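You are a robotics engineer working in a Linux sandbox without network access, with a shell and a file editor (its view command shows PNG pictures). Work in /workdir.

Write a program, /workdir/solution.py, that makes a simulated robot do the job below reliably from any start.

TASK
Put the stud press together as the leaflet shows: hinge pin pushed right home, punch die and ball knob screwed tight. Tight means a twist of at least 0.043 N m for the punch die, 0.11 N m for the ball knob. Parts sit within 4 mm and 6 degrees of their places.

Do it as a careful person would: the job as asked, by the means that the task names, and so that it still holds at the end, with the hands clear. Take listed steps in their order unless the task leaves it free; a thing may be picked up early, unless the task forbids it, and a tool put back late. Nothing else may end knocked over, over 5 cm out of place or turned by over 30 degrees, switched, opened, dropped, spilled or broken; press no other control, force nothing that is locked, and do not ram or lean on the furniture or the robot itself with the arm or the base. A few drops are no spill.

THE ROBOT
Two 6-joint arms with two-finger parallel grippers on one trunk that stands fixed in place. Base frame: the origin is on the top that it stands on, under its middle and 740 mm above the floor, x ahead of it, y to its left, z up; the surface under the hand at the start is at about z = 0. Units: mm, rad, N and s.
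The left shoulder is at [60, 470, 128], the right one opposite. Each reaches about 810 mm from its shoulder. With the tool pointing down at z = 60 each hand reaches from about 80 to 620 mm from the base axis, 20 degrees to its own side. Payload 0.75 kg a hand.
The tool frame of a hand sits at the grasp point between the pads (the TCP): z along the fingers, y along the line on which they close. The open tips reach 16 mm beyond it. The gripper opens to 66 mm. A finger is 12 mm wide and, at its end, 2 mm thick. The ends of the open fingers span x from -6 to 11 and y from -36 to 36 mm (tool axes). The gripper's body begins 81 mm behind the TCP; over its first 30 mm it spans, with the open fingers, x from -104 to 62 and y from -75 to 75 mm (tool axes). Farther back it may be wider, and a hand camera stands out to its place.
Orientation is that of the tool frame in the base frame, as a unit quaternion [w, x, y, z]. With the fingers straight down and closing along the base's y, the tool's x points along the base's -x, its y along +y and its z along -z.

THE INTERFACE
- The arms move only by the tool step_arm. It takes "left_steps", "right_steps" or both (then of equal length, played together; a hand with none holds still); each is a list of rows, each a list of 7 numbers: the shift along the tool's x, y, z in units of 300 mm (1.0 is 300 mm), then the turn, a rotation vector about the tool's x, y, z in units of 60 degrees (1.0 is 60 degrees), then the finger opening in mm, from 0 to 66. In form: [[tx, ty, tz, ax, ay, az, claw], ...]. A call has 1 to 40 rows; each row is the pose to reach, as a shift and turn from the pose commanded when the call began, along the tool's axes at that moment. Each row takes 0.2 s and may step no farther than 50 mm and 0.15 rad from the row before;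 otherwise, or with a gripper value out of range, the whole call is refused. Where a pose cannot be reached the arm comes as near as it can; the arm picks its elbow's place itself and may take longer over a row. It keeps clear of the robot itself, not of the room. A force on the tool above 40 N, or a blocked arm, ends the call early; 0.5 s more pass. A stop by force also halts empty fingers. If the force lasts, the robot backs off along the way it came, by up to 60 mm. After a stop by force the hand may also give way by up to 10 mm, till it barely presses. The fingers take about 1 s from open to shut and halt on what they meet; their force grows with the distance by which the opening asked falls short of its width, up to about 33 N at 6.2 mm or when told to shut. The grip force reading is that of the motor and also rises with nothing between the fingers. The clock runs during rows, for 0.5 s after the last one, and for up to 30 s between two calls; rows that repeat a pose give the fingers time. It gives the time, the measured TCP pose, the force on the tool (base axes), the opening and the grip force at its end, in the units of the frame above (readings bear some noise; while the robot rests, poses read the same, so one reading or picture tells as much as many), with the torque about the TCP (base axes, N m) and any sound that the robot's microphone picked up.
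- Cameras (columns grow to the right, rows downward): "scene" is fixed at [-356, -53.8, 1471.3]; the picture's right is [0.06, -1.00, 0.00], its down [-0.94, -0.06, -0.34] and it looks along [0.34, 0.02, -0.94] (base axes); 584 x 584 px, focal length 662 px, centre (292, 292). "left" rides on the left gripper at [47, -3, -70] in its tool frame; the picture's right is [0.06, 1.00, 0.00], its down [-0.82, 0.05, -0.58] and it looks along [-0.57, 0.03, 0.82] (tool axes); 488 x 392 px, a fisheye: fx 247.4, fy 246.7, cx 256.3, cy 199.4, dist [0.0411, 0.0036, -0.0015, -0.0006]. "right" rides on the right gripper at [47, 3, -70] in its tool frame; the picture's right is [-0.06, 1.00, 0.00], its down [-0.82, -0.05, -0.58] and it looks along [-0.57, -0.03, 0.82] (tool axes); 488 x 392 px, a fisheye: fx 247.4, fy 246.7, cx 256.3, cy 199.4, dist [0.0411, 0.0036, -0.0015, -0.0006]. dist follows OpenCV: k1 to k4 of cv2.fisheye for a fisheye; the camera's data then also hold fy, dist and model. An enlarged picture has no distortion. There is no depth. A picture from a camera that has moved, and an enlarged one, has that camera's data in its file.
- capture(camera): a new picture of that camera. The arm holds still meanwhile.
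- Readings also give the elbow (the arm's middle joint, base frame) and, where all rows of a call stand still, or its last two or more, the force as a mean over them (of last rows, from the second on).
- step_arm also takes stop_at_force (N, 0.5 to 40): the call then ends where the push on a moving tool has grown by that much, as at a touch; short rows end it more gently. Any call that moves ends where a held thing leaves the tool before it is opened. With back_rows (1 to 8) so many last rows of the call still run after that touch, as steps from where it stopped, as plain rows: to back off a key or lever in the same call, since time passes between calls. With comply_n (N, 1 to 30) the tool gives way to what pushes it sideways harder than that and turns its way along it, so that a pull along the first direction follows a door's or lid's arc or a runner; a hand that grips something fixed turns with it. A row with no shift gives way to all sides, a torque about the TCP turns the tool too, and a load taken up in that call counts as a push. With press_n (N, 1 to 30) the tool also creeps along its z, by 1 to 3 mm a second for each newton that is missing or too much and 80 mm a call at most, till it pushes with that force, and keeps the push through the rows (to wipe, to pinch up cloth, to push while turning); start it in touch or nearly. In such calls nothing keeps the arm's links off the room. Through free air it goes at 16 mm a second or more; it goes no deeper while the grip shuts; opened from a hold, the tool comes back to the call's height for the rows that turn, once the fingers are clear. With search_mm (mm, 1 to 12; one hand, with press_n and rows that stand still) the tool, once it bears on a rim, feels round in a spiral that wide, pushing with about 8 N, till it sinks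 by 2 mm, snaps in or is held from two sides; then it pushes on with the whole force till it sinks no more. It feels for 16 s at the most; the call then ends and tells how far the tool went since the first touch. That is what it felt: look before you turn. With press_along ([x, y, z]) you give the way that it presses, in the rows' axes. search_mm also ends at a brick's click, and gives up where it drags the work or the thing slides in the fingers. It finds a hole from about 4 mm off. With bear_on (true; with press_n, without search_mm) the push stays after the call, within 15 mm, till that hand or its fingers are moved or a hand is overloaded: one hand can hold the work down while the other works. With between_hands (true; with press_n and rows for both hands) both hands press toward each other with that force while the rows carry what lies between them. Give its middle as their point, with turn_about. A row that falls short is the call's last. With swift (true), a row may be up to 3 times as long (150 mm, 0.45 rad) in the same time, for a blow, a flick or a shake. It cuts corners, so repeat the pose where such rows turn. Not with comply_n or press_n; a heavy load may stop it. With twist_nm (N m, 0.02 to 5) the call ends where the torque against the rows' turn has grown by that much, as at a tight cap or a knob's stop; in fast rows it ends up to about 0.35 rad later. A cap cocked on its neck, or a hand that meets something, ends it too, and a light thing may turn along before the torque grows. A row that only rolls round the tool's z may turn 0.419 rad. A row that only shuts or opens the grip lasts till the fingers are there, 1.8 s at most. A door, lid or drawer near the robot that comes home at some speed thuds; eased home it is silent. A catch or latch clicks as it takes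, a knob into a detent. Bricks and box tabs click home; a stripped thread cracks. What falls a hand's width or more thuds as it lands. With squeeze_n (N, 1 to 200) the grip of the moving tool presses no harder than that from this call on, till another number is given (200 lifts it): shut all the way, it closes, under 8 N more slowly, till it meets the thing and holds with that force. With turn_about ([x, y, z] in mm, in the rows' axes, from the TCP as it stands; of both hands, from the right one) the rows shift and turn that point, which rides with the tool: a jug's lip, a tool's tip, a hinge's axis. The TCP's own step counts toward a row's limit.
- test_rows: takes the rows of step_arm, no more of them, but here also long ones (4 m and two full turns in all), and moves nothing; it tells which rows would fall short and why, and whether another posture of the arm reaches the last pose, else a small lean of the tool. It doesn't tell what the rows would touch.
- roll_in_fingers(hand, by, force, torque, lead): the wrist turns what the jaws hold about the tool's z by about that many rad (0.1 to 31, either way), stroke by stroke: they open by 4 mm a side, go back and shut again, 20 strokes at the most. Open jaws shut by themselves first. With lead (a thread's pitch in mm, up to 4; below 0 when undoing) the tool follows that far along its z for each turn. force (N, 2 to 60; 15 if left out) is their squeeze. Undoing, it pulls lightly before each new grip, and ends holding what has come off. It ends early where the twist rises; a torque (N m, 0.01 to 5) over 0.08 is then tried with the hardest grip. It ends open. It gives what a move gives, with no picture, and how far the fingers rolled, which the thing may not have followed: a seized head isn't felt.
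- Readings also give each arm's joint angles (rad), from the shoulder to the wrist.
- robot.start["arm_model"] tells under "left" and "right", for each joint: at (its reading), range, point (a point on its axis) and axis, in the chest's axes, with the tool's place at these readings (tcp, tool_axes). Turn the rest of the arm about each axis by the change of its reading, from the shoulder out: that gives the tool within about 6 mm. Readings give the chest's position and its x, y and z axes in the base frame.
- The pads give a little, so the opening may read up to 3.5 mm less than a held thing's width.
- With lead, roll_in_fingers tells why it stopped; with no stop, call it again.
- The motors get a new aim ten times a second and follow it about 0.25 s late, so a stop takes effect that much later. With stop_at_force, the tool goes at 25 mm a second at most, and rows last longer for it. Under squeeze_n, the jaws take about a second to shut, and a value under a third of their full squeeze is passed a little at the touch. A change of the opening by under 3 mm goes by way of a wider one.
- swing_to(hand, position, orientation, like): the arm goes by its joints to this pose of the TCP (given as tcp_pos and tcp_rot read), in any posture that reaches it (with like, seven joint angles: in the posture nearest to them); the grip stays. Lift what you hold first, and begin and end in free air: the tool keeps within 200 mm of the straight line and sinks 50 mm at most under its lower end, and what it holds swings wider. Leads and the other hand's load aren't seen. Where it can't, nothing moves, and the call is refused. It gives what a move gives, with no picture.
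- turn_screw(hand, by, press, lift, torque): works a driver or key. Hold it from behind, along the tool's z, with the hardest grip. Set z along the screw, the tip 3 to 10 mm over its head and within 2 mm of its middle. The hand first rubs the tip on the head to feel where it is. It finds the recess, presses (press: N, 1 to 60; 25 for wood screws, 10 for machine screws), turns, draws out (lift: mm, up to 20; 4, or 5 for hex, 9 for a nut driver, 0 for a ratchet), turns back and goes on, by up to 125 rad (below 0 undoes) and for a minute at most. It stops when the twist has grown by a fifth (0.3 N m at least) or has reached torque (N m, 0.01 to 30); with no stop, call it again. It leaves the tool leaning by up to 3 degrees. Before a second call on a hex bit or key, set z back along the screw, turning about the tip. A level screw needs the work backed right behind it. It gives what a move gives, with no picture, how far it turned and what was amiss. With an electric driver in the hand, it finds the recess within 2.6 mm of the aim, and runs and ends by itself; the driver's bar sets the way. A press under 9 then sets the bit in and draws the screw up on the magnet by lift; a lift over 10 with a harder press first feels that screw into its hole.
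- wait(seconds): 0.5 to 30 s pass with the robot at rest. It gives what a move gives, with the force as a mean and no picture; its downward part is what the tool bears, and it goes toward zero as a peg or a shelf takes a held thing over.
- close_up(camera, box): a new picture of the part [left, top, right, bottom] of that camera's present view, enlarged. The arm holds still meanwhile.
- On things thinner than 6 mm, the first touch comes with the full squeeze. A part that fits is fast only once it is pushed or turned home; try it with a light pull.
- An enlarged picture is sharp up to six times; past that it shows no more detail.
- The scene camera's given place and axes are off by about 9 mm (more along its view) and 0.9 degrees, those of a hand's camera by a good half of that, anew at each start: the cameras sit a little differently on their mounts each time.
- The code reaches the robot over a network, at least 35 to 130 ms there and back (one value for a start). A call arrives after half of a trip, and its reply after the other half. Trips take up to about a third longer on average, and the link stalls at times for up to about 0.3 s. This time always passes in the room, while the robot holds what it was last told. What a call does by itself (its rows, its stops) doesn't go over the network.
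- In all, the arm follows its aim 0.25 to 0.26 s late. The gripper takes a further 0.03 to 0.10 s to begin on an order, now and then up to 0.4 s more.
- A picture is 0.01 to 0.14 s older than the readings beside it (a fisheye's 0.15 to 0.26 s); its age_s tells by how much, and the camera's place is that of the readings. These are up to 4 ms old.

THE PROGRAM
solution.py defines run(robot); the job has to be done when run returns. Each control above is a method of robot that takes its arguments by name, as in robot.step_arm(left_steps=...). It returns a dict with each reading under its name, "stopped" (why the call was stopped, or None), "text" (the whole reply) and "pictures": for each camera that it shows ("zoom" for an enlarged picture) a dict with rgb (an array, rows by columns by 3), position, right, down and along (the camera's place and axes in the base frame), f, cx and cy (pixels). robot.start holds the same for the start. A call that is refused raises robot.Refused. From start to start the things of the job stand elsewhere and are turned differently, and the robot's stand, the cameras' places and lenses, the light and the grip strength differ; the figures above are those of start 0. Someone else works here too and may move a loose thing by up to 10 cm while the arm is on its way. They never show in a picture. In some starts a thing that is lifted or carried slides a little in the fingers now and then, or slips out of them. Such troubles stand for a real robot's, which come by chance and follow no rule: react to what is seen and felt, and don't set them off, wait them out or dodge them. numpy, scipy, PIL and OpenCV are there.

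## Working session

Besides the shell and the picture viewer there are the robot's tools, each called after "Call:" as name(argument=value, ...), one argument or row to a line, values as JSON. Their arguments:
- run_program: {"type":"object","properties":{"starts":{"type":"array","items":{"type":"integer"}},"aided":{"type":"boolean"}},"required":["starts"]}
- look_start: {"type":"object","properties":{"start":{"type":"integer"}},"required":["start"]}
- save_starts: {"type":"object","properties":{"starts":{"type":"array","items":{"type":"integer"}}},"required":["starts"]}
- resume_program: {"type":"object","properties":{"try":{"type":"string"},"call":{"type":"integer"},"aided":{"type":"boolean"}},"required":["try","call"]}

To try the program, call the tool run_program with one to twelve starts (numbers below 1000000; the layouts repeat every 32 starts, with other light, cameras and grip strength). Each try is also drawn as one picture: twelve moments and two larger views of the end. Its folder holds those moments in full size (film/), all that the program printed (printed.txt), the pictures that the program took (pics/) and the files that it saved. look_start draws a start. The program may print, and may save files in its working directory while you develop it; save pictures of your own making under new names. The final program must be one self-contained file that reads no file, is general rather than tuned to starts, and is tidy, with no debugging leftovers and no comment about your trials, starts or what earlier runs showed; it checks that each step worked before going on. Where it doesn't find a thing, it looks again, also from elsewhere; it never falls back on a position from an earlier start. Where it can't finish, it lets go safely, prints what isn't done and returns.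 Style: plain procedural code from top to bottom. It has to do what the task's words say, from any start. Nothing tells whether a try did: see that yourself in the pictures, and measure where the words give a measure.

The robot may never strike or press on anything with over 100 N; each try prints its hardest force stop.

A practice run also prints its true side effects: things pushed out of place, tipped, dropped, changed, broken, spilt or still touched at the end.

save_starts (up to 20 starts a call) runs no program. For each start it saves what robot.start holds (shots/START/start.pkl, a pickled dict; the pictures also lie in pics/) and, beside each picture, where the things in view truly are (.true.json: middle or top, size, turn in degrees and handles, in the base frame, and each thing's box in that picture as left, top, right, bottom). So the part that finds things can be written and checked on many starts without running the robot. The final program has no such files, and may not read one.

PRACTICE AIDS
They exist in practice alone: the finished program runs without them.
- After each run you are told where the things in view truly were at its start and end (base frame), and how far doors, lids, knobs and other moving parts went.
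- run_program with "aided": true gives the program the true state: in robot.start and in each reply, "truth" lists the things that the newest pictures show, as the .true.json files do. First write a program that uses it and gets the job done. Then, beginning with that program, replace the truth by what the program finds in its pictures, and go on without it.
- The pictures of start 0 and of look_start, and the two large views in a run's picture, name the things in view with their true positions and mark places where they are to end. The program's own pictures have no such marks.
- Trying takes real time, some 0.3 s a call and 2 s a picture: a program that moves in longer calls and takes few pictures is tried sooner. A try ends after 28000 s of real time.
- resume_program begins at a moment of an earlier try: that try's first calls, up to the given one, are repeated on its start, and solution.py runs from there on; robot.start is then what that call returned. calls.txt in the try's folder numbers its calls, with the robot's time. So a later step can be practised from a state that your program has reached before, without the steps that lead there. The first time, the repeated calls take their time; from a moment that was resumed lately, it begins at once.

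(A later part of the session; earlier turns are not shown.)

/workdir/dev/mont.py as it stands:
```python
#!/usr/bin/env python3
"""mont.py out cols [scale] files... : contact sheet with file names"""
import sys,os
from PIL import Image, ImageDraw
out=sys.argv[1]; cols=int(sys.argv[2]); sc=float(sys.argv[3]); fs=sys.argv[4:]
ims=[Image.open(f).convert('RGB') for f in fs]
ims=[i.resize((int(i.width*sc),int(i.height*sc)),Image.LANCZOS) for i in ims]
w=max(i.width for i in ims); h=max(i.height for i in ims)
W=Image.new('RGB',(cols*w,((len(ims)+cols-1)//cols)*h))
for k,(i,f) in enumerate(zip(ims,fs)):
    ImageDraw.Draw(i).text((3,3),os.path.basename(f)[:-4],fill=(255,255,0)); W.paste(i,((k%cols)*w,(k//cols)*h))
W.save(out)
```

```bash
def across(height, leans):
    """Tool poses at that height on a round part's axis. A lean above 0 has the camera on its upper side."""
    return shift(0, 0, height) @ turn(EY, np.pi + np.asarray(leans) * DEG)


LEVER_BEND = shift(95, 10, 0) @ turn(EZ, np.array([30, 210]) * DEG)
PIN_ENDS = [aimed(EX, side * EY, 28.1 * EZ) for side in (-1, 1)]
ALL_ROUND, SIDE_ON = np.arange(-165, 181, 15), np.array([60, 75, 90, 105, 120, -60, -75, -90, -105, -120])

# For each part: the hand that puts it in, the gaps (mm along its way) at which that hand needs room,
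# the grasps that suit its place, and others that serve to shift it first.
PARTS = {
    "cup": SimpleNamespace(hand="left", gaps=(0, 22), fitting=grasps_at(across(24.5, [-50, -55]), 22, (11,)),
                           shifting=grasps_at(across(22, ALL_ROUND), 22, (8, 10))),
    "spring": SimpleNamespace(hand="left", gaps=(0, 15),
                              fitting=grasps_at(across(23, [-30, -45, 30, 45]), 22, (9,))
                              + grasps_at(across(19, [-60, -75, 60, 75]), 22, (8,), price=4),
                              shifting=grasps_at(across(15, ALL_ROUND), 22, (7, 9))),
    "ram": SimpleNamespace(hand="left", gaps=(0, 45, 95),
                           fitting=grasps_at(across(91.7, [-30, -45, 30, 45]), 27, (9,), (17,))
                           + grasps_at(across(91.7, [-60, 60]), 27, (8,), (17,), 4),
                           shifting=grasps_at(across(91.7, [0, -30, 30, -45, 45, -60, 60]), 27, (8,))
                           + grasps_at(across(58, SIDE_ON), 16, (7, 9)) + grasps_at(across(14, [135, -135]), 16, (8,), price=8)),
    "punch": SimpleNamespace(hand="left", gaps=(0, 14), fitting=grasps_at(across(18, [100, 105, 110]), 15, (9, 10.5, 12)),
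                             shifting=grasps_at(across(16, ALL_ROUND), 15, (10, 11.5), (14, 9))),
    "lever": SimpleNamespace(hand="right", gaps=(0, 28), fitting=grasps_at(LEVER_BEND @ turn(EX, np.pi), 20, (5, 8, 12), (16,)),
                             shifting=grasps_at([*LEVER_BEND, *LEVER_BEND @ turn(EX, np.pi)], 20, (5, 8, 12), (16,))),
    "pin": SimpleNamespace(hand="left", gaps=(8, 45),
                           fitting=grasps_at(across(48, [75, 82, 90, 97, 105, 112]), 15.7, (6, 8, 9.5, 11), (13, 8)),
                           shifting=grasps_at(across(47, SIDE_ON), 15.7, (7, 9.5, 11), (13, 8))
                           + grasps_at(PIN_ENDS, 56.2, (11, 12.5, 13.5), price=10)),
    "knob": SimpleNamespace(hand="right", gaps=(0, 30), fitting=grasps_at(across(0, [0]), 32, (3,), (18, 11)),
                            shifting=grasps_at(across(0, ALL_ROUND), 32, (3,), (18,))),
}


def spins_of(name):
    """The turns about its own axis that leave a part as it is."""
    return np.eye(4)[None] if name == "lever" else SPINS


def drawn_back(name, gaps):
    """The shifts, in a part's axes, back along the way by which it goes to its place."""
    return shift(0, gaps, 0) if name == "lever" else shift(0, 0, gaps)


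def approach(tools):
    """Each tool pose with the poses that lead up to it."""
    return np.stack([tools, back(tools, 20), back(tools, 45)], 1)


def rate_grasp(hand, name, T, grasp):
    """The cost of taking a part at T in this way, and the best tool pose for it."""
    tools = T @ spins_of(name) @ grasp.pose
    cost = rate_poses(hand, approach(tools), surroundings(hand, [name, other(hand)]), grasp.opening, want=8, need=0.5)
    return cost.min() + grasp.price, tools[cost.argmin()]


def rate_place(hand, name, grip, width, gaps):
    """For each spin of a part held so: the tool poses at those gaps from its place, and their cost."""
    tools = place_of(name) @ spins_of(name)[:, None] @ drawn_back(name, np.array(gaps)) @ inv(grip)
    inside = {"ram": "spring", "punch": "ram", "knob": "lever"}.get(name)
    return tools, rate_poses(hand, tools, surroundings(hand, [name, inside]), width + 8, want=9, need=0)


def choose_grasp(name, T):
    """The best way to take a part at T so that it can be put in its place: cost, tool pose and grasp."""
    part, best = PARTS[name], (np.inf, None, None)
    for grasp in sorted(part.fitting, key=lambda grasp: grasp.price):
        cost, tool = rate_grasp(part.hand, name, T, grasp) if grasp.price < best[0] else (np.inf, None)
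        if cost < best[0]:
            cost += rate_place(part.hand, name, inv(grasp.pose), grasp.width, part.gaps)[1].min()
        if cost < best[0]:
            best = cost, tool, grasp
    return best


def reach_in(hand, tool):
    """Brings the open fingers from just before a tool pose to it."""
    slide(hand, back(tool, 8), 10)
    settle(hand, back(tool, 8), 1.2, 3)
    slide(hand, tool, 4)
    settle(hand, tool, 1.0, 3)


def last_look(hand, name, tool, opening):
    """Stops just before a tool pose at a part, and corrects it by where the hand's own camera sees the part."""
    model, T = MODELS[name], world[name]
    travel(hand, back(tool, 45), opening=opening)
    settle(hand, back(tool, 45), 2.5, 2)
    view = zoom(hand, apply(T, model["middle"]), model["radius"] + 12)
    shifts = grid(7, 1, facing(camera_pose(view), T[:3, 3]))
    seen, share = home_in(name, [view], [T], shifts, np.diag([2.5, 2.5, 1.2, 0.004, 0.004, 0.03]) ** 2, slack=0.3)
    if share < 0.45:
        raise Setback(f"the {name} is not where it was")
    return seen @ inv(T) @ tool, seen


def take(hand, name, tool, grasp):
    """Closes the fingers on a part at this tool pose."""
    arm = arms[hand]
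    tool, world[name] = last_look(hand, name, tool, grasp.opening)
    arm.way_out, arm.wide = back(tool, 45), grasp.opening
    reach_in(hand, tool)
    miss = offset(np.eye(4), inv(tool_pose(hand)) @ tool)
    drive(hand, [], 0, rest=1, squeeze_n=20 if name == "punch" else 200)
    if not -6 < arm.gap - grasp.width < 2.5:
        raise Setback(f"the fingers missed the {name}")
    arm.grip = nudge(np.eye(4), miss * (1, 0, 1, 0, 1, 0)) @ inv(tool) @ world.pop(name)
    arm.held, arm.width, arm.way_out = name, arm.gap, None


def held_pose(hand):
    return tool_pose(hand) @ arms[hand].grip


def open_up(hand):
    """Takes the strain off the arm and opens the fingers."""
    arm = arms[hand]
    slide(hand, tool_pose(hand), 5, lean=True)
    if arm.held:
        world[arm.held], arm.held = held_pose(hand), None
    arm.way_out = back(tool_pose(hand), 40)
    set_fingers(hand, arm.wide)


def withdraw(hand):
    """Goes back to where the hand was last in free air."""
    arm = arms[hand]
    way_out, arm.way_out = arm.way_out, None
    if way_out is not None:
        slide(hand, way_out, 4 if arm.held else 8)


def let_go(hand):
    open_up(hand)
    withdraw(hand)


def anchored(view, name):
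    """The camera's pose as the edges of a known thing in the view tell it."""
    camera, T = camera_pose(view), world[name]
    aim = apply(camera, pixel_rays(view, np.array(view["rgb"].shape[1::-1]) / 2))
    doubt, span = np.diag([2.0] * 3 + [0.003] * 3) ** 2, 8 if name == "lever" else 4
    seen, share = home_in(name, [view], [T], grid(span, 0.8, facing(camera, aim)), doubt, slack=0.01)
    return T @ inv(seen) @ camera if share > 0.3 else camera


def gauge(hand, views, anchor="frame"):
    """Measures in the views where the held part is, against a thing that stands fast. Returns the cameras' poses."""
    arm, tool = arms[hand], tool_pose(hand)
    cameras = [anchored(view, anchor) for view in views]
    axes = carry(tool[:3, :3] @ (arm.grip[:3, 3] - 6 * EZ)) @ np.kron(np.eye(2), tool[:3, :3])
    doubt = axes @ np.diag([2.5, 1.5, 2.5, 0.002, 0.002 if arm.held == "knob" else 0.1, 0.004]) ** 2 @ axes.T
    pivot, fits = tool @ shift(0, 0, 8), []
    for span, turns in ((4, (0, -4, 4)), (14, (0, -4, 4, -8, 8, -13, 13, -20, 20))):
        guesses = pivot @ turn(EY, np.array(turns) * DEG) @ inv(pivot) @ tool @ arm.grip
        shifts = grid(span, 1.3, tool @ SIDEWAYS, (-1.3, 0, 1.3))
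        fits.append(home_in(arm.held, views, guesses, shifts, doubt * (span / 4) ** 2, cameras, slack=0.15))
        if fits[0][1] > 0.75:
            break
    T, share = fits[-1] if fits[-1][1] > fits[0][1] + 0.1 else fits[0]
    if share < 0.35:
        raise Setback(f"the {arm.held} cannot be made out in the fingers")
    arm.grip = inv(tool) @ T
    return cameras
EOF
cat > src/k_fetch.py <<'EOF'


# ---------------------------------------------------------------- fetching the parts

def off_place(name, T):
    """How far a part at T is from its place: sideways, along its way there, and in tilt."""
    T = inv(place_of(name)) @ T
    if name == "lever":
        return norm(T[[0, 2], 3]), T[1, 3], norm(rotvec(T))
    return norm(T[:2, 3]), T[2, 3], np.arccos(np.clip(T[2, 2], -1, 1))


def in_place(name, short=2.5):
    """Tells whether a part was last seen at its place, or at most so far short of it."""
    aside, gap, tilt = off_place(name, world[name]) if name in world else (np.inf,) * 3
    return aside < (4 if name == "spring" else 2.5) and -3 < gap < short and tilt < 5 * DEG


def inspect(name, T):
    """Looks closely for a part at its place or on its way in near T. Notes its pose, and tells whether it was there."""
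    place, hand = place_of(name), PARTS[name].hand
    park(other(hand))
    views = two_views(hand, name, place, 25, {"spring": (35, 55), "punch": (5, 30)}.get(name, (15, 60)))
    cameras = [anchored(view, "lever" if name == "knob" else "frame") for view in views]
    doubt = np.diag([2.5] * 3 + [0.002 if name == "knob" else 0.03] * 3) ** 2
    gap = np.clip(off_place(name, T)[1], 0, 40)
    fits = [home_in(name, views, [place @ drawn_back(name, start)], grid(4, 1.3, place, range(-3, 4)), doubt, cameras, 0.15)
            for start in np.arange(0, gap + 4, 6)]
    T, share = max(fits, key=lambda fit: fit[1])
    if share > 0.5:
        world[name] = T
    return share > 0.5


def locate(name):
    """Makes sure where a part is, and searches for it if it has gone."""
    T = world[name] if name in world else mislaid[name]
    aside, gap, _ = off_place(name, T)
    if aside < 20 and -15 < gap < max(PARTS[name].gaps) + 15 and inspect(name, T):
        return
    hand = PARTS[name].hand
    hand = hand if norm(T[:3, 3] - SHOULDER[hand]) < 600 else nearer_hand(T[:3, 3])
    park(other(hand))
    if not (name in world and T[2, 3] < 260 and look_closely(hand, name, T)):
        forget(name)
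        seek(hand, [name], T[:3, 3] * (1, 1, 0), anyhow=True)


def free_spots(name, hand, avoid):
    """Spots on the table with room round them, within reach of this hand and of the part's own."""
    spots = np.stack(np.meshgrid(np.arange(0, 400, 15), np.arange(-400, 400, 15), 10.0), -1).reshape(-1, 3)
    room = distance_to(obstacles([name, "table"]), spots, 200)
    if len(avoid):
        room = np.minimum(room, norm(spots[:, None] - avoid[::7]).min(1))
    room -= min(MODELS[name]["radius"], 90)
    cost = 30 * ramp(room, 70, 0) ** 2
    for side in (hand, PARTS[name].hand):
        far = norm(spots[:, :2] - SHOULDER[side][:2])
        cost += 30 * ramp(far, 420, 680) ** 2 + 20 * ramp(far, 290, 150)
    chosen = []
    for i in np.argsort(cost):
        if room[i] > 15 and len(chosen) < 4 and all(norm(spots[i] - spots[k]) > 70 for k in chosen):
            chosen.append(i)
    return spots[chosen] * (1, 1, 0), cost[chosen]


def stations(name, hand, avoid=()):
    """Poses in which a part can be put down, and how hard it is to take it from each for its place."""
    yaws = turn(EZ, np.arange(0, 360, 45) * DEG)
    if name == "knob":
        rests = [(np.eye(4), 0)] + [(T @ turn(EY, tilt * DEG), tilt) for tilt in (20, 45, 90) for T in yaws[::2]]
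        rests = [(moved(T, z=16), price) for T, price in rests]
    elif name in ("lever", "pin"):
        rests = [(T @ rest, 0) for rest in RESTS[name][0][:1] + FALLEN[name][:1] for T in yaws]
    else:
        rests = [(T @ FALLEN[name][0], 10) for T in yaws] + [(RESTS[name][0][0], 0)] * (name != "cup")
    found = [(moved(T, *spot_), price + 0.3 * cost) for spot_, cost in zip(*free_spots(name, hand, avoid)) for T, price in rests]
    if name == "punch" and "ram" in mounted:
        found.append((world["ram"] @ shift(0, 0, 95.8) @ RESTS[name][0][0], -5))
    part = PARTS[name]
    usual = [grasp for grasp in part.fitting if grasp.opening == part.fitting[0].opening][::-2][:4]
    taking = [min(rate_grasp(part.hand, name, T, grasp)[0] for grasp in usual) for T, _ in found]
    return np.array([T for T, _ in found]), np.array([price for _, price in found]) + np.minimum(taking, 90)


def rate_stations(hand, name, grip, opening, places, prices):
    """The tool poses that put a part, held so, down at one of the stations, and the cost of each."""
    best = np.argsort(prices)[:14]
    tools = (places[best, None] @ spins_of(name) @ inv(grip)).reshape(-1, 4, 4)
    ways = np.stack([tools, moved(tools, z=25), back(tools, 40)], 1)
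    cost = rate_poses(hand, ways, surroundings(hand, [name, other(hand)]), opening, want=8, need=-1.5)
    return tools, cost + np.repeat(prices[best], len(spins_of(name)))


def put_down(hand, places, prices):
    """Sets the held part down at the best of the stations."""
    arm = arms[hand]
    tools, cost = rate_stations(hand, arm.held, arm.grip, arm.wide, places, prices)
    tool = tools[go_to_best(hand, moved(tools, z=25), cost)]
    arm.way_out = moved(tool, z=25)
    slide(hand, moved(tool, z=8), 6)
    settle(hand, moved(tool, z=8), 1.2, 3)
    if tool[2, 3] > 150:
        gauge(hand, [zoom(hand, held_pose(hand)[:3, 3] - 20 * EZ, 45)])
        tool = moved(tool_pose(hand), *(places[np.argmax(places[:, 2, 3])] - held_pose(hand))[:3, 3])
        settle(hand, moved(tool, z=5), 1.0, 3)
    slide(hand, moved(tool, z=-1.5), 2)
    let_go(hand)


def lift(hand):
    """Lifts the held part clear; a pin that sticks in the frame is drawn out along its axis."""
    sticks = arms[hand].held == "pin" and off_place("pin", held_pose(hand))[0] < 5
    slide(hand, moved(tool_pose(hand), *32 * (place_of("pin")[:3, 2] if sticks else EZ)), 5)


def restage(name, avoid=()):
    """Shifts a part to where it is easier to take, and out of the way of the points to avoid."""
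    T, plans = world[name], []
    for hand in HANDS:
        picks = [(*rate_grasp(hand, name, T, grasp), grasp) for grasp in PARTS[name].shifting]
        picks = sorted([pick for pick in picks if np.isfinite(pick[0])], key=lambda pick: pick[0])[:12]
        if picks:
            places, prices = stations(name, hand, avoid)
            for cost, tool, grasp in picks:
                cost += rate_stations(hand, name, inv(grasp.pose), grasp.opening, places, prices)[1].min()
                plans.append((cost + link.dice.uniform(0, 3), hand, tool, grasp, places, prices))
    cost, hand, tool, grasp, places, prices = min(plans, key=lambda plan_: plan_[0], default=[np.inf] * 6)
    if not np.isfinite(cost):
        raise Setback(f"there is no way to take the {name}")
    park(other(hand))
    take(hand, name, tool, grasp)
    lift(hand)
    put_down(hand, places, prices)
    locate(name)


def stage(name):
    """Sees to it that a part, just located, lies where it can be taken for its place. Returns tool pose and grasp."""
    for limit in (42, 55, np.inf, np.inf):
        cost, tool, grasp = choose_grasp(name, world[name])
        if cost < limit:
            return tool, grasp
        restage(name)
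    raise Setback(f"the {name} could not be laid ready")


def fetch(name):
    """Takes up a part that has just been located, so that it can be put in its place. Tells in which hand."""
    hand = PARTS[name].hand
    tool, grasp = stage(name)
    park(other(hand))
    take(hand, name, tool, grasp)
    lift(hand)
    return hand


def clear_hands():
    """Backs both hands out of the work, puts down what they hold and parks them."""
    for hand, arm in arms.items():
        if not arm.held:
            set_fingers(hand, max(arm.opening, getattr(arm, "wide", 0)))
        withdraw(hand)
    for hand in sorted(HANDS, key=lambda side: bool(arms[side].held)):
        if arms[hand].held:
            put_down(hand, *stations(arms[hand].held, hand))
        park(hand)
EOF
cat > src/l_steps.py <<'EOF'


# ---------------------------------------------------------------- putting the parts in

# Where a tip is tried, in turn, round the spot at which the hole seems to be.
DITHER = [(0, 0), (0, 0), (0.7, 0), (-0.7, 0), (0, 0.7), (0, -0.7), (1, 1), (-1, -1), (1, -1), (-1, 1)]


def tool_for(hand, place, gap=0.0):
    """The tool pose that has the held round part at its place, drawn back along its axis by the gap."""
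    T = aimed(place[:3, 2], held_pose(hand)[:3, 0], place[:3, 3])
    return T @ shift(0, 0, gap) @ inv(arms[hand].grip)


def gap_left(hand):
    """How far the held part still has to go."""
    return off_place(arms[hand].held, held_pose(hand))[1]


def bring(hand, gap):
    """Carries the held part to a gap before its place, spun so that the hand has room for the rest of the way."""
    arm = arms[hand]
    tools, cost = rate_place(hand, arm.held, arm.grip, arm.width, (gap, *PARTS[arm.held].gaps))
    arm.way_out = tools[go_to_best(hand, tools[:, 0], cost), 0]


def hover(hand, place, gap, within=0.5):
    """Holds the round part a gap before its place, right on the axis."""
    settle(hand, tool_for(hand, place, gap), within, 5, 1 - 0.7 * np.abs(place[:3, 2]), arms[hand].grip)


def post_watch(hand, mouth, elevations):
    """Puts the other hand's camera where it sees the held part go in at the mouth, across this hand's line of sight."""
    points = mouth + np.outer([2, 6, 12, 20], place_of(arms[hand].held)[:3, 2])
    go_and_see(other(hand), points, (130, 190), elevations, [arms[hand].held], [dict(hand=hand, q=arms[hand].q)], 80)


def line_up(hand, gap, sight, watchers=HANDS, anchor="frame"):
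    """Holds the round part a gap before its place, as the cameras see it. Returns the place to aim at.

    `sight` is the ball to look at. While the ram is above the spring, it is aimed at the spring's middle.
    """
    arm = arms[hand]
    for _ in range(3):
        views, place = [zoom(side, *sight) for side in watchers], place_of(arm.held)
        cameras = gauge(hand, views, anchor)
        if arm.held == "ram" and gap > 85:
            place[:2, 3] = follow_spring(views, cameras)
        miss = offset(held_pose(hand), tool_for(hand, place, gap) @ arm.grip)
        hover(hand, place, gap)
        if norm(np.cross(miss[:3], place[:3, 2])) < 2.5 and norm(miss[3:]) < 0.04:
            break
    return place


def follow_spring(views, cameras):
    """Where the spring's middle stands now."""
    doubt = np.diag([3, 3, 0.3, 0.003, 0.003, 0.01]) ** 2
    world["spring"], share = home_in("spring", views, [world["spring"]], grid(5, 0.8), doubt, cameras, 0.15)
    if share < 0.3 or off_place("spring", world["spring"])[0] > 7:
        forget("spring")
        raise Setback("the spring has left its place")
    return world["spring"][:2, 3]


def thread_in(hand, mouth, depth, sight, watchers=HANDS, anchor="frame"):
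    """Gets the held part's tip into the hole that it meets at the gap `mouth`, trying until it goes in."""
    for x, y in DITHER:
        place = line_up(hand, mouth + 4, sight, watchers, anchor) @ shift(x, y, 0)
        if x or y:
            hover(hand, place, mouth + 4)
        slide(hand, tool_for(hand, place, mouth - depth), 2)
        if gap_left(hand) < mouth - 2.2:
            return
        slide(hand, moved(tool_pose(hand), *(mouth + 5 - gap_left(hand)) * place[:3, 2]), 2.5)
    raise Setback(f"the {arms[hand].held} does not go in")


def feed(hand, gaps):
    """Moves the held part on along its axis, and makes sure that it follows."""
    for gap in gaps:
        slide(hand, tool_for(hand, place_of(arms[hand].held), gap), 2.5)
        if gap_left(hand) > gap + 5:
            raise Setback(f"the {arms[hand].held} sticks")


def confirm(name, short=2.5):
    """Looks whether a part that was let go sits at its place."""
    locate(name)
    if not in_place(name, short):
        raise Setback(f"the {name} does not sit right")


def screw_home(hand, squeeze, twist, lead, engaged=False):
    """Turns what is between the fingers clockwise, stroke by stroke, until a fresh grip meets the twist at once.

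    The hand follows by `lead` mm a turn. With `engaged` it holds the thing already.
    """
    arm, axis = arms[hand], tool_pose(hand)
    arm.held, arm.way_out = None, back(axis, 40)
    for _ in range(14):
        roll(hand, -2.6 - arm.q[5], 0.25 if engaged else 0.4)
        if not engaged:
            settle(hand, aimed(axis[:3, 2], tool_pose(hand)[:3, 0], axis[:3, 3]), 1.0, 2)
            set_fingers(hand, 0, lean=True, squeeze_n=squeeze)
        if arm.gap < arm.wide - 24:
            raise Setback("there is nothing to turn between the fingers")
        start = arm.q[5]
        stopped = roll(hand, 5.2, 0.15, twist_nm=twist)["stopped"]
        turned, engaged = arm.q[5] - start, False
        open_up(hand)
        if stopped and turned < 0.9:
            return
        axis = back(axis, -lead * turned / (2 * np.pi))
    raise Setback("the thread does not come tight")


def fit_cup():
    hand, mouth = fetch("cup"), apply(world["frame"], ANVIL_TOP * EZ)
    bring(hand, 24)
    post_watch(hand, mouth, (5, 35))
    thread_in(hand, 15, 6, (mouth + 8 * EZ, 38))
    feed(hand, (4, -0.5))
    let_go(hand)
    confirm("cup")


def fit_spring():
    hand, mouth = fetch("spring"), place_of("spring")[:3, 3]
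    bring(hand, 18)
    post_watch(hand, mouth, (35, 55))
    line_up(hand, 6, (mouth + 12 * EZ, 40))
    feed(hand, (-1.5,))
    let_go(hand)
    confirm("spring")


def fit_ram():
    hand, seat = fetch("ram"), place_of("spring")[:3, 3]
    bring(hand, 108)
    post_watch(hand, seat + 30 * EZ, (28, 48))
    thread_in(hand, 87.7, 4.5, (seat + 44 * EZ, 50))
    slide(hand, moved(tool_pose(hand), z=68 - gap_left(hand)), 2)
    slide(hand, tool_for(hand, place_of("ram"), 64), 2)
    thread_in(hand, 57.7, 4.5, (seat + 20 * EZ, 50))
    feed(hand, (44, 30, 15, 0))
    let_go(hand)
    note_frame(world["frame"])
    confirm("ram")


def ram_lift(hand):
    """How far the ram stands above its place, as the hand over it sees it."""
    T = place_of("ram")
    view = zoom(hand, apply(T, (0, 0, 80)), 45)
    doubt = np.diag([0.5, 0.5, 4, 0.004, 0.004, 0.03]) ** 2
    seen, _ = home_in("ram", [view], [T], np.outer(np.arange(-2, 13, 0.8), EZ), doubt, [anchored(view, "frame")], 0.2)
    return seen[2, 3] - T[2, 3]


def fit_punch():
    """One hand holds the punch die up into the ram; the other turns the ram down onto it."""
    place, engaged = place_of("punch"), in_place("punch", 6)
    if engaged:
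        hand = PARTS["punch"].hand
        take(hand, "punch", *stage("punch"))
    else:
        hand = fetch("punch")
        bring(hand, 16)
        post_watch(hand, place[:3, 3] - 8.5 * EZ, (5, 35))
        line_up(hand, 13, (place[:3, 3] - 14 * EZ, 38))
    turner = other(hand)
    tools = world["ram"] @ SPINS @ back(across(92, 0), 6)
    cost = rate_poses(turner, approach(tools), surroundings(turner, ["ram"]), 40, want=8, need=0.5)
    tool, _ = last_look(turner, "ram", tools[np.argmin(cost + np.abs(rough_joints(turner, tools)[:, 5]))], 40)
    if not engaged:
        slide(hand, tool_for(hand, place, 4), 2)
        hover(hand, place, 4)
        for radius in (1.2, 2, 2.8, 3.6, None):
            if ram_lift(turner) < 2.5:
                break
            if radius is None:
                raise Setback("the punch does not go in")
            circle(hand, tool_for(hand, place, 4), EZ, radius)
    slide(hand, moved(tool_pose(hand), z=gap_left(hand) + 1), 2)
    arms[turner].wide, arms[turner].way_out = 40, back(tool, 45)
    reach_in(turner, moved(tool, z=2))
    arms[hand].held, arms[hand].way_out = None, back(tool_pose(hand), 40)
    world["punch"] = place
    screw_home(turner, 200, 0.06, 0)
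    withdraw(turner)
    let_go(hand)
    confirm("punch", 1.5)


def watch_lever(side, elevations):
    """A picture from the left hand, from this side, of the held lever's eye and of the hinge."""
    hinge = apply(world["frame"], HINGE)
    if side is not None:
        points = apply(world["frame"], HINGE + [[0, 0, 15], [0, 0, 25], [20, 0, 25], [-14, 0, 8]])
        go_and_see("left", points, (140, 200), elevations, ["lever"], side=world["frame"][:3, :3] @ side)
    return zoom("left", [hinge + 10 * EZ, apply(held_pose("right"), (85, 0, 0))], 30)


def slot_lever(hand, place):
    """Gets the held lever's eye down between the cheeks, dipping it by a turn of the wrist."""
    arm = arms[hand]
    bring(hand, 50)
    slide(hand, moved(place, z=28) @ inv(arm.grip), 8)
    settle(hand, moved(place, z=27) @ inv(arm.grip), 1.5, 3, pivot=arm.grip)
    gauge(hand, [watch_lever(EY, (5, 35)), watch_lever((-0.8, 0, 0.6), (20, 60))])
    for aside in (0, 0, 0.4, -0.4, 0, 0.8, -0.8, 0.2, -0.2, 1.2, -1.2):
        above = moved(place @ shift(0, 0, aside), z=27) @ inv(arm.grip)
        settle(hand, above, 0.3, 6, 0.15 + 0.85 * np.abs(place[:3, 2]), arm.grip)
        tool = tool_pose(hand)
        dip = -12.5 / np.cross(tool[:3, 2], (held_pose(hand) - tool)[:3, 3])[2]
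        roll(hand, dip, 0.03)
        if held_pose(hand)[2, 3] < place[2, 3] + 18.5:
            slide(hand, moved(place, z=1) @ inv(arm.grip), 2, pivot=arm.grip)
            return
        roll(hand, -dip, 0.05)
        gauge(hand, [watch_lever(None, None)])
    raise Setback("the lever does not go between the cheeks")


def press_on(hand):
    """Pushes the held pin on, lightly, for as long as it gives. The push stays on."""
    before = np.inf
    while before - gap_left(hand) > 1.5:
        before = gap_left(hand)
        slide(hand, tool_for(hand, place_of("pin"), max(before - 10, -7)), 2, lean=True)


def fit_lever():
    """One hand holds the lever between the cheeks; the other runs the hinge pin through them."""
    locate("pin")
    pin_tool, pin_grasp = stage("pin")
    holder, pinner = fetch("lever"), PARTS["pin"].hand
    place, hinge = place_of("lever") @ turn(EZ, 2 * DEG), apply(world["frame"], HINGE)
    slot_lever(holder, place)
    take(pinner, "pin", pin_tool, pin_grasp)
    lift(pinner)
    for side in (EY, None, None):
        gauge(holder, [watch_lever(side, (0, 25))])
        miss = norm((held_pose(holder) - place)[:3, 3] @ place[:3, :2])
        settle(holder, place @ inv(arms[holder].grip), 0.6, 5, pivot=arms[holder].grip)
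        if miss < 1.5:
            break
    bring(pinner, 55)
    thread_in(pinner, 38.6, 9, (hinge + 28 * place_of("pin")[:3, 2], 48), [pinner])
    for radius in (1.5, 1.5, 2.5, 2.5, 3.5, 4.5, None):
        press_on(pinner)
        if gap_left(pinner) < 12:
            break
        if radius is None:
            raise Setback("the pin does not go through the lever")
        circle(holder, place @ inv(arms[holder].grip), place[:3, 2], radius)
    open_up(holder)
    withdraw(holder)
    press_on(pinner)
    let_go(pinner)
    confirm("lever")


def fit_pin():
    """Pushes the hinge pin right home with the shut fingertips."""
    hand, place = PARTS["pin"].hand, place_of("pin")
    for push in (8, 11, 14, None):
        if in_place("pin", 0.8):
            return
        if push is None or not in_place("pin", 26):
            raise Setback("the pin is not home")
        tools = (place @ shift(0, 0, 56.2) @ SPINS[:, None] @ across(0, [0, 15, -15]) @ shift(0, 0, -16)).reshape(-1, 4, 4)
        ways = np.stack([moved(tools, *gap * place[:3, 2]) for gap in (35, 0)], 1)
        cost = rate_poses(hand, ways, surroundings(hand, ["pin"]), 0, want=10, need=0)
        arms[hand].way_out, tool = ways[go_to_best(hand, ways[:, 0], cost, opening=0)]
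        near = moved(tool, *(off_place("pin", world["pin"])[1] + 6) * place[:3, 2])
        slide(hand, near, 6)
        settle(hand, near, 1.0, 3)
        slide(hand, moved(tool, *-push * place[:3, 2]), 2)
        withdraw(hand)
        world["pin"] = place
        locate("pin")


def show_hole(hand):
    """Shows the held knob to the other hand's camera and notes where its hole is. Tells how far that is off the tool's axis."""
    arm, watcher = arms[hand], other(hand)
    poses = aimed(unit((0.2, 1, 0.35)), -EZ, (300, -130, 340)) @ SPINS
    go_to_best(hand, poses, rate_poses(hand, poses[:, None], surroundings(hand), load=load_of(hand)))
    T = held_pose(hand)
    go_and_see(watcher, [T[:3, 3] + 16 * tool_pose(hand)[:3, 2]], (130, 170), (5, 40), ["knob"], side=tool_pose(hand)[:3, 2])
    view = zoom(watcher, T[:3, 3], 32)
    shifts = grid(10, 1, facing(camera_pose(view), T[:3, 3]))
    seen, _ = home_in("knob", [view], [T], shifts, np.diag([4, 4, 4, 0.002, 0.002, 0.002]) ** 2, slack=0.1)
    hole = find_hole(view, camera_pose(view), seen[:3, 3])
    hole = tool_pose(hand)[:3, 1] if hole is None else hole
    arm.grip = inv(tool_pose(hand)) @ aimed(-hole, T[:3, 0], T[:3, 3])
    return angle_between(hole, tool_pose(hand)[:3, 2])


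def fit_knob():
    hand, place = PARTS["knob"].hand, place_of("knob")
    if in_place("knob", 9):
        tool, _ = last_look(hand, "knob", choose_grasp("knob", world["knob"])[1], 46)
        arms[hand].wide, arms[hand].way_out = 46, back(tool, 45)
        reach_in(hand, tool)
        screw_home(hand, 16, 0.15, 1.25)
    else:
        fetch("knob")
        if show_hole(hand) > 9 * DEG:
            raise Setback("the knob's hole points aside")
        bring(hand, 40)
        tip = apply(place, (0, 0, -4))
        post_watch(hand, tip, (5, 35))
        thread_in(hand, 11.3, 8, (tip + 6 * place[:3, 2], 42), anchor="lever")
        arms[hand].wide, world["knob"] = 46, place
        set_fingers(hand, 0, lean=True, squeeze_n=16)
        screw_home(hand, 16, 0.15, 1.25, engaged=True)
    withdraw(hand)
    confirm("knob", 2)


# ---------------------------------------------------------------- the job

STEPS = {"cup": fit_cup, "spring": fit_spring, "ram": fit_ram, "punch": fit_punch, "lever": fit_lever, "pin": fit_pin,
         "knob": fit_knob}
SIDES = {"left": (["die tray", "cup", "spring", "ram", "punch", "pin"], (150, 230, 0)),
         "right": (["lever tray", "lever", "knob"], (130, -210, 0))}


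def look_round():
    """Finds the frame, learns the arms' errors from it, and finds all the other things."""
    if "leaflet" not in world:
        park("right")
        find_frame("left")
        for hand in HANDS:
            study_frame(hand, 6)
            park(hand)
        find_leaflet()
    for hand, (names, centre) in SIDES.items():
        names = [name for name in names if name not in world and name not in mislaid and name != arms[hand].held]
        if names:
            seek(hand, names, np.array(centre))


def assemble():
    """Does whatever is left of the job."""
    look_round()
    if not mounted:
        set_frame()
    for name, step in STEPS.items():
        if name not in mounted:
            locate(name)
            if name in ("punch", "knob") or not in_place(name, 0.8 if name == "pin" else 2.5):
                step()
            mounted.append(name)
            note_frame(world["frame"])
    mounted.remove("pin")
    locate("pin")
    fit_pin()
    mounted.append("pin")


def run(robot):
    link.robot = robot
    take_readings(robot.start)
    for hand in HANDS:
        as_view(hand, robot.start["pictures"][hand])
    finish(robot)


def finish(robot):
    for attempt in range(16):
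        try:
            if attempt:
                clear_hands()
                if "leaflet" in world:
                    refind_frame("left", world["frame"])
            assemble()
            clear_hands()
            print("The stud press is put together.")
            return
        except (Setback, robot.Refused) as trouble:
            print("Setback:", trouble)
    try:
        clear_hands()
    except (Setback, robot.Refused) as trouble:
        print("Setback:", trouble)
    print("Not done:", ", ".join(name for name in STEPS if name not in mounted))
EOF
python3 - <<'EOF'
exec(open('/workdir/dev/ed.py').read())
sub('src/j_frame.py','''    tools = (world["frame"] @ SPINS[:, None] @ round_grasps(27, [-45, -55], 9)).reshape(-1, 4, 4)''','''    tools = (world["frame"] @ SPINS[:, None] @ back(across(27, [-45, -55]), 9)).reshape(-1, 4, 4)''')
sub('src/j_frame.py','''    settle(hand, back(tool, 45), 2.5, 2)
    reach_in(hand, tool)
    drive(hand, [], 0, rest=1)''','''    arms[hand].wide, arms[hand].way_out = 56, back(tool, 45)
    settle(hand, back(tool, 45), 2.5, 2)
    reach_in(hand, tool)
    drive(hand, [], 0, rest=1, squeeze_n=200)''')
sub('src/j_frame.py','let_go(hand, 56)','let_go(hand)')
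sub('src/j_frame.py','hand = min(HANDS, key=lambda side: norm(SHOULDER[side] - pivot[:3, 3]))','hand = nearer_hand(pivot[:3, 3])')
cut('src/j_frame.py','def set_frame',None,'''def set_frame():
    """Brings the frame to its working stand, after clearing its way of loose parts."""
    for _ in range(10):
        spot_, angle, blocking, swept = plan_frame()
        way = spot_ - (world["frame"] @ PIVOT)[:3, 3]
        if norm(way) < 14 and abs(angle) < 7 * DEG:
            break
        if blocking:
            locate(blocking[0])
            restage(blocking[0], swept)
            for hand in HANDS:
                park(hand)
        elif norm(way) > 14:
            drag_frame(way)
        else:
            turn_frame(np.clip(angle, -1.8, 1.8))
    for hand in HANDS[::-1]:
        study_frame(hand, 1)
        park(hand)
''')
EOF
python3 dev/build.py
```

```text
2425 lines
```

```bash
cd /workdir; ls; wc -l src/*.py dev/*.py; cat dev/build.py; cat dev/harness.py; cat dev/last.sh
```

```text
dev
pics
runs
shots
solution.py
src
start0
   110 src/a_math.py
   105 src/b_arm.py
   160 src/c_shape.py
   198 src/d_image.py
   166 src/e_things.py
   267 src/f_motion.py
   245 src/g_sight.py
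   320 src/h_search.py
   181 src/i_hold.py
   115 src/j_frame.py
   167 src/k_fetch.py
   390 src/l_steps.py
     4 dev/build.py
    30 dev/core.py
    33 dev/dimfit.py
     5 dev/ed.py
    26 dev/exp1.py
    22 dev/exp10.py
    22 dev/exp11.py
    23 dev/exp12.py
    26 dev/exp13.py
    19 dev/exp14.py
    27 dev/exp15.py
    22 dev/exp16.py
    28 dev/exp17.py
    30 dev/exp18.py
    36 dev/exp19.py
    21 dev/exp2.py
    24 dev/exp20.py
    16 dev/exp21.py
    28 dev/exp22.py
    27 dev/exp23.py
    20 dev/exp3.py
    18 dev/exp4.py
    19 dev/exp5.py
     7 dev/exp6.py
    11 dev/exp7.py
    15 dev/exp8.py
    12 dev/exp9.py
    41 dev/fit1.py
    38 dev/fit2.py
    49 dev/fr.py
     7 dev/fr2.py
    29 dev/fr3.py
    43 dev/framefit.py
   114 dev/harness.py
    54 dev/leaf.py
    98 dev/lib0.py
    12 dev/mont.py
    18 dev/mv.py
    10 dev/plot.py
    18 dev/reach.py
    31 dev/rect0.py
    32 dev/sag.py
    14 dev/t1.py
    12 dev/t2.py
    11 dev/t3.py
    12 dev/t4.py
    10 dev/t5.py
    29 dev/tools.py
    20 dev/vis0.py
     5 dev/vw.py
  3702 total
import glob,sys
s=''.join(open(f).read() for f in sorted(glob.glob('/workdir/src/[a-z]_*.py')))
if len(sys.argv)>1: s+=''.join(open(f'/workdir/dev/{n}.py').read() for n in ['tools','harness']+sys.argv[1:])
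compile(s,'solution.py','exec'); open('/workdir/solution.py','w').write(s); print(len(s.split('\n')),'lines')

import sys,traceback
DEV=SimpleNamespace(n=0,t=0,truth={},views=[],last=None,t0=time.time())
def log(*a):
    with open('log.txt','a') as f: print(f'[{DEV.n} {DEV.t:.0f}s]',*[np.round(x,2) if isinstance(x,(float,np.floating)) else x for x in a],file=f)
NAMES={'stud press frame':'frame','cup die':'cup','return spring':'spring','press lever':'lever','hinge pin':'pin','punch die':'punch','ball knob':'knob','stud press leaflet':'leaflet'}
def _note(r):
    for t in r.get('truth') or []: DEV.truth[NAMES.get(t['name'],t['name'])]=t
    if 't' in r: DEV.t=r['t']
    DEV.last=r
def extra(r): return [l for l in r['text'].split('\n') if l and not l.startswith(('left_','right_','chest','t:','left joints','right joints'))]
class Proxy:
    def __init__(s,r): s.r=r; s.start=r.start; s.Refused=r.Refused; _note(r.start)
    def __getattr__(s,k):
        def f(**kw):
            DEV.n+=1; r=getattr(s.r,k)(**kw); _note(r)
            if 'left_tcp_pos' in r:
                with open('moves.pkl','ab') as f: pickle.dump((DEV.n,k,kw,{a:b for a,b in r.items() if a not in('pictures','truth','text')}),f)
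            if k not in('capture','close_up') and (extra(r) or r.get('stopped')): log('   >',k,{a:b for a,b in kw.items() if 'steps' not in a},r.get('stopped'),extra(r))
            return r
        return f
_as_view=as_view
def as_view(hand,picture):
    v=_as_view(hand,picture); v['n']=DEV.n
    os.makedirs('views',exist_ok=True)
    pickle.dump(dict(v,rgb=picture['rgb'],truth=dict(DEV.truth),world=dict(world),arms={h:dict(vars(a)) for h,a in arms.items()}),open(f'views/{DEV.n:04d}.pkl','wb'))
    return v
def checkpoint(tag,**more):
    pickle.dump(dict(n=DEV.n,arms={h:vars(a) for h,a in arms.items()},world=world,survey=vars(survey),truth=DEV.truth,more=more,mounted=list(mounted),job=vars(job) if 'job' in globals() else {}),open(f'cp_{tag}.pkl','wb')); log('CHECKPOINT',tag,'call',DEV.n,'real',round(time.time()-DEV.t0))
def restore(path):
    d=pickle.load(open(path,'rb')); DEV.n=d['n']; DEV.truth=d['truth']
    for h in HANDS: vars(arms[h]).update(d['arms'][h])
    world.clear(); world.update(d['world']); vars(survey).update(d['survey']); mounted[:]=d.get('mounted',[])
    if 'job' in globals(): vars(job).update(d['job'])
    return d['more']
def begin(robot):
    link.robot=Proxy(robot)
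    if 'left_tcp_pos' in robot.start: take_readings(robot.start)
def truth(*names):
    link.robot.capture(camera='scene'); F=world.get('frame',np.eye(4))
    log('TRUTH',[(n,DEV.truth[n]['centre'],'in frame',apply(inv(F),DEV.truth[n]['centre']).round(1).tolist(),DEV.truth[n]['yaw'],DEV.truth[n]['tilt']) for n in names if n in DEV.truth])
def st(h,tag='',ref=None):
    a=arms[h]; T=tool_pose(h); F=world['frame']
    log(tag,h[0],'tcp(frame)',apply(inv(F),T[:3,3]).round(1),'lag',(offset(T,tool_pose(h,a.goal))*[1,1,1,57,57,57]).round(1),'F',(a.force@F[:3,:3]).round(1),'T',(a.torque@F[:3,:3]).round(2),'gap',a.gap,a.squeeze)
def true_frame():
    t=DEV.truth['frame']; return standing(*t['centre'][:2],0,(t['yaw']-90)*DEG)@inv(FRAME_MIDDLE)
def truth_world(hand,names=None):
    S=SHOULDER[hand]; a=azimuth((world['frame']@FRAME_MIDDLE)[:3,3]-S)-azimuth(np.array(DEV.truth['frame']['centre'])-S)
    M=shift(*S)@turn(EZ,a)@shift(*-S)
    for n,t in DEV.truth.items():
        if n=='frame' or (names and n not in names): continue
        c=t['centre']; y=t['yaw']*DEG
        if n in('die tray','lever tray'): T=standing(c[0],c[1],0,y+np.pi/2)
        elif n=='leaflet': T=standing(c[0],c[1],0,y+np.pi/2)@shift(-96,0,0)
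        elif n=='lever': T=standing(c[0],c[1],23,y-np.pi/2)@shift(-95,-2.5,0)@turn(EZ,-18*DEG)
        elif n=='knob': T=shift(c[0],c[1],c[2]-1)
        elif n=='pin': T=standing(*c,y)@turn(EX,t['tilt']*DEG)@shift(0,0,-28)
        else: T=standing(c[0],c[1],t['foot_top_z'][0])
        world[n]=M@T
def watch(h,point,elev=(5,25),dist=(150,220),r=50,direction=None):
    poses,cost=viewpoints(h,point,dist,elev,600,14)
    eyes=(poses@CAMERA)[:,:3,3]; S=surroundings(h,['table'])
    for i,e in enumerate(eyes):
        if (ray_depth(S,e,point+np.array([[0,0,0],[0,0,10],[0,0,-5.]]))<1-22/norm(e-point)).any(): cost[i]+=50
        if direction is not None: cost[i]+=20*angle_between(e-point,direction)
    go_to_best(h,poses,cost,rest=2); return peek(h,point,r)
def peek(h,point,r=50):
    return zoom(h,point,r)
def start(robot,cp=None):
    begin(robot)
    S=pickle.load(open(os.path.dirname(cp)+'/lens.pkl','rb')) if cp else {h:{k:v for k,v in robot.start['pictures'][h].items() if k!='rgb'} for h in HANDS}
    DEV.lens=S; pickle.dump(S,open('lens.pkl','wb'))
    if cp:
        m=restore(cp)
        if "left_tcp_pos" in robot.start: take_readings(robot.start)
        for h in HANDS: arms[h].lens,arms[h].size={k:S[h][k] for k in ("f", "fy", "cx", "cy", "dist", "model")},np.array([488,392])
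        return m
    for h in HANDS: as_view(h,robot.start['pictures'][h])
def report(h):
    log(h,'offs',(arms[h].errors[JOINT_LINKS]*57.3).round(2),'mount',(arms[h].errors[-6:]*[1,1,1,57,57,57]).round(1),'frame err',(offset(true_frame(),world['frame'])[[0,1,5]]*[1,1,57]).round(1) if 'frame' in DEV.truth else '',[(round(float(s['share']),2),round(float(s['misfit']),1)) for s in survey.sightings if s['hand']==h])

def traced(name,fmt=lambda r,*a,**k: r):
    f=globals()[name]
    def g(*a,**k):
        r=f(*a,**k); log(name,fmt(r,*a,**k)); return r
    globals()[name]=g
traced('spot',lambda r,n,*a,**k:(n,[(round(float(x[1]),2),round(float(x[2]),2),apply(x[3],MODELS[n]['middle']).round().tolist()) for x in r[:2]]))
traced('look_closely',lambda r,h,n,*a:(n,r))
traced('search_frame',lambda r,*a:(r,round(float(survey.sightings[-1]['share']),2) if r else ''))
def compare(*names):
    link.robot.capture(camera='scene')
    for n in names or world:
        if n in DEV.truth and n in world: log('  cmp',n,(apply(world[n],MODELS[n]['middle'])-DEV.truth[n]['centre']).round(1),'yaw',round(azimuth(world[n][:3,0])/DEG),DEV.truth[n]['yaw'])

_home_in=home_in
def home_in(name,views,guesses,shifts,doubt,cameras=None,slack=1.0):
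    T,sh=_home_in(name,views,guesses,shifts,doubt,cameras,slack)
    if len(views)<=2:
        log('     fit',name,[v['n'] for v in views],round(float(sh),2),'moved',(offset(guesses[0],T)*[1,1,1,57,57,57]).round(1))
        os.makedirs('fits',exist_ok=True)
        for v,c in zip(views,cameras or [camera_pose(v) for v in views]): cv2.imwrite(f'fits/{v["n"]:04d}_{name}.png',draw(v,c,[(MODELS[name],T)],1,scr=screens(v,[name])))
    return T,sh
def rel(*names):
    link.robot.capture(camera='scene'); F=true_frame(); t=DEV.truth
    log('   TRUE frame',t['frame']['centre'],t['frame']['yaw']-90,t['frame']['tilt'],[(n,apply(inv(F),t[n]['centre']).round(1).tolist(),t[n]['yaw'],t[n]['tilt']) for n in names if n in t])
def hp(h,tag=''):
    T=inv(world['frame'])@held_pose(h); a=arms[h]; F=world['frame']
    log(tag,a.held,'at',T[:3,3].round(2),'axis',T[:3,2].round(3),'lag',(offset(tool_pose(h),tool_pose(h,a.goal))[:3]@F[:3,:3]).round(1),'F',(a.force@F[:3,:3]).round(1),'gap',a.gap)

_settle=settle
def settle(hand,target,within=0.8,tries=6,weights=(1,1,1),pivot=np.eye(4)):
    n=DEV.n; m0=offset(tool_pose(hand)@pivot,target@pivot); r=_settle(hand,target,within,tries,weights,pivot); m=offset(tool_pose(hand)@pivot,target@pivot)
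    with open('settle.txt','a') as f: print(n,hand[0],within,tries,DEV.n-n,r,round(norm(m0[:3]*weights),1),round(norm(m[:3]*weights),1),arms[hand].drag.round(2),file=f)
    return r
#!/bin/bash
# last.sh [n fits] [cols] [width]: log + montage of last fits of newest run
R=${R:-$(ls -d /workdir/runs/* | tail -1)}; echo $R; cut -c1-${3:-260} $R/log.txt | tail -${T:-70}
[ "${1:-0}" != 0 ] && python3 /workdir/dev/mont.py /tmp/m.png ${2:-4} 0.85 $(ls $R/fits/*.png | tail -$1)
```

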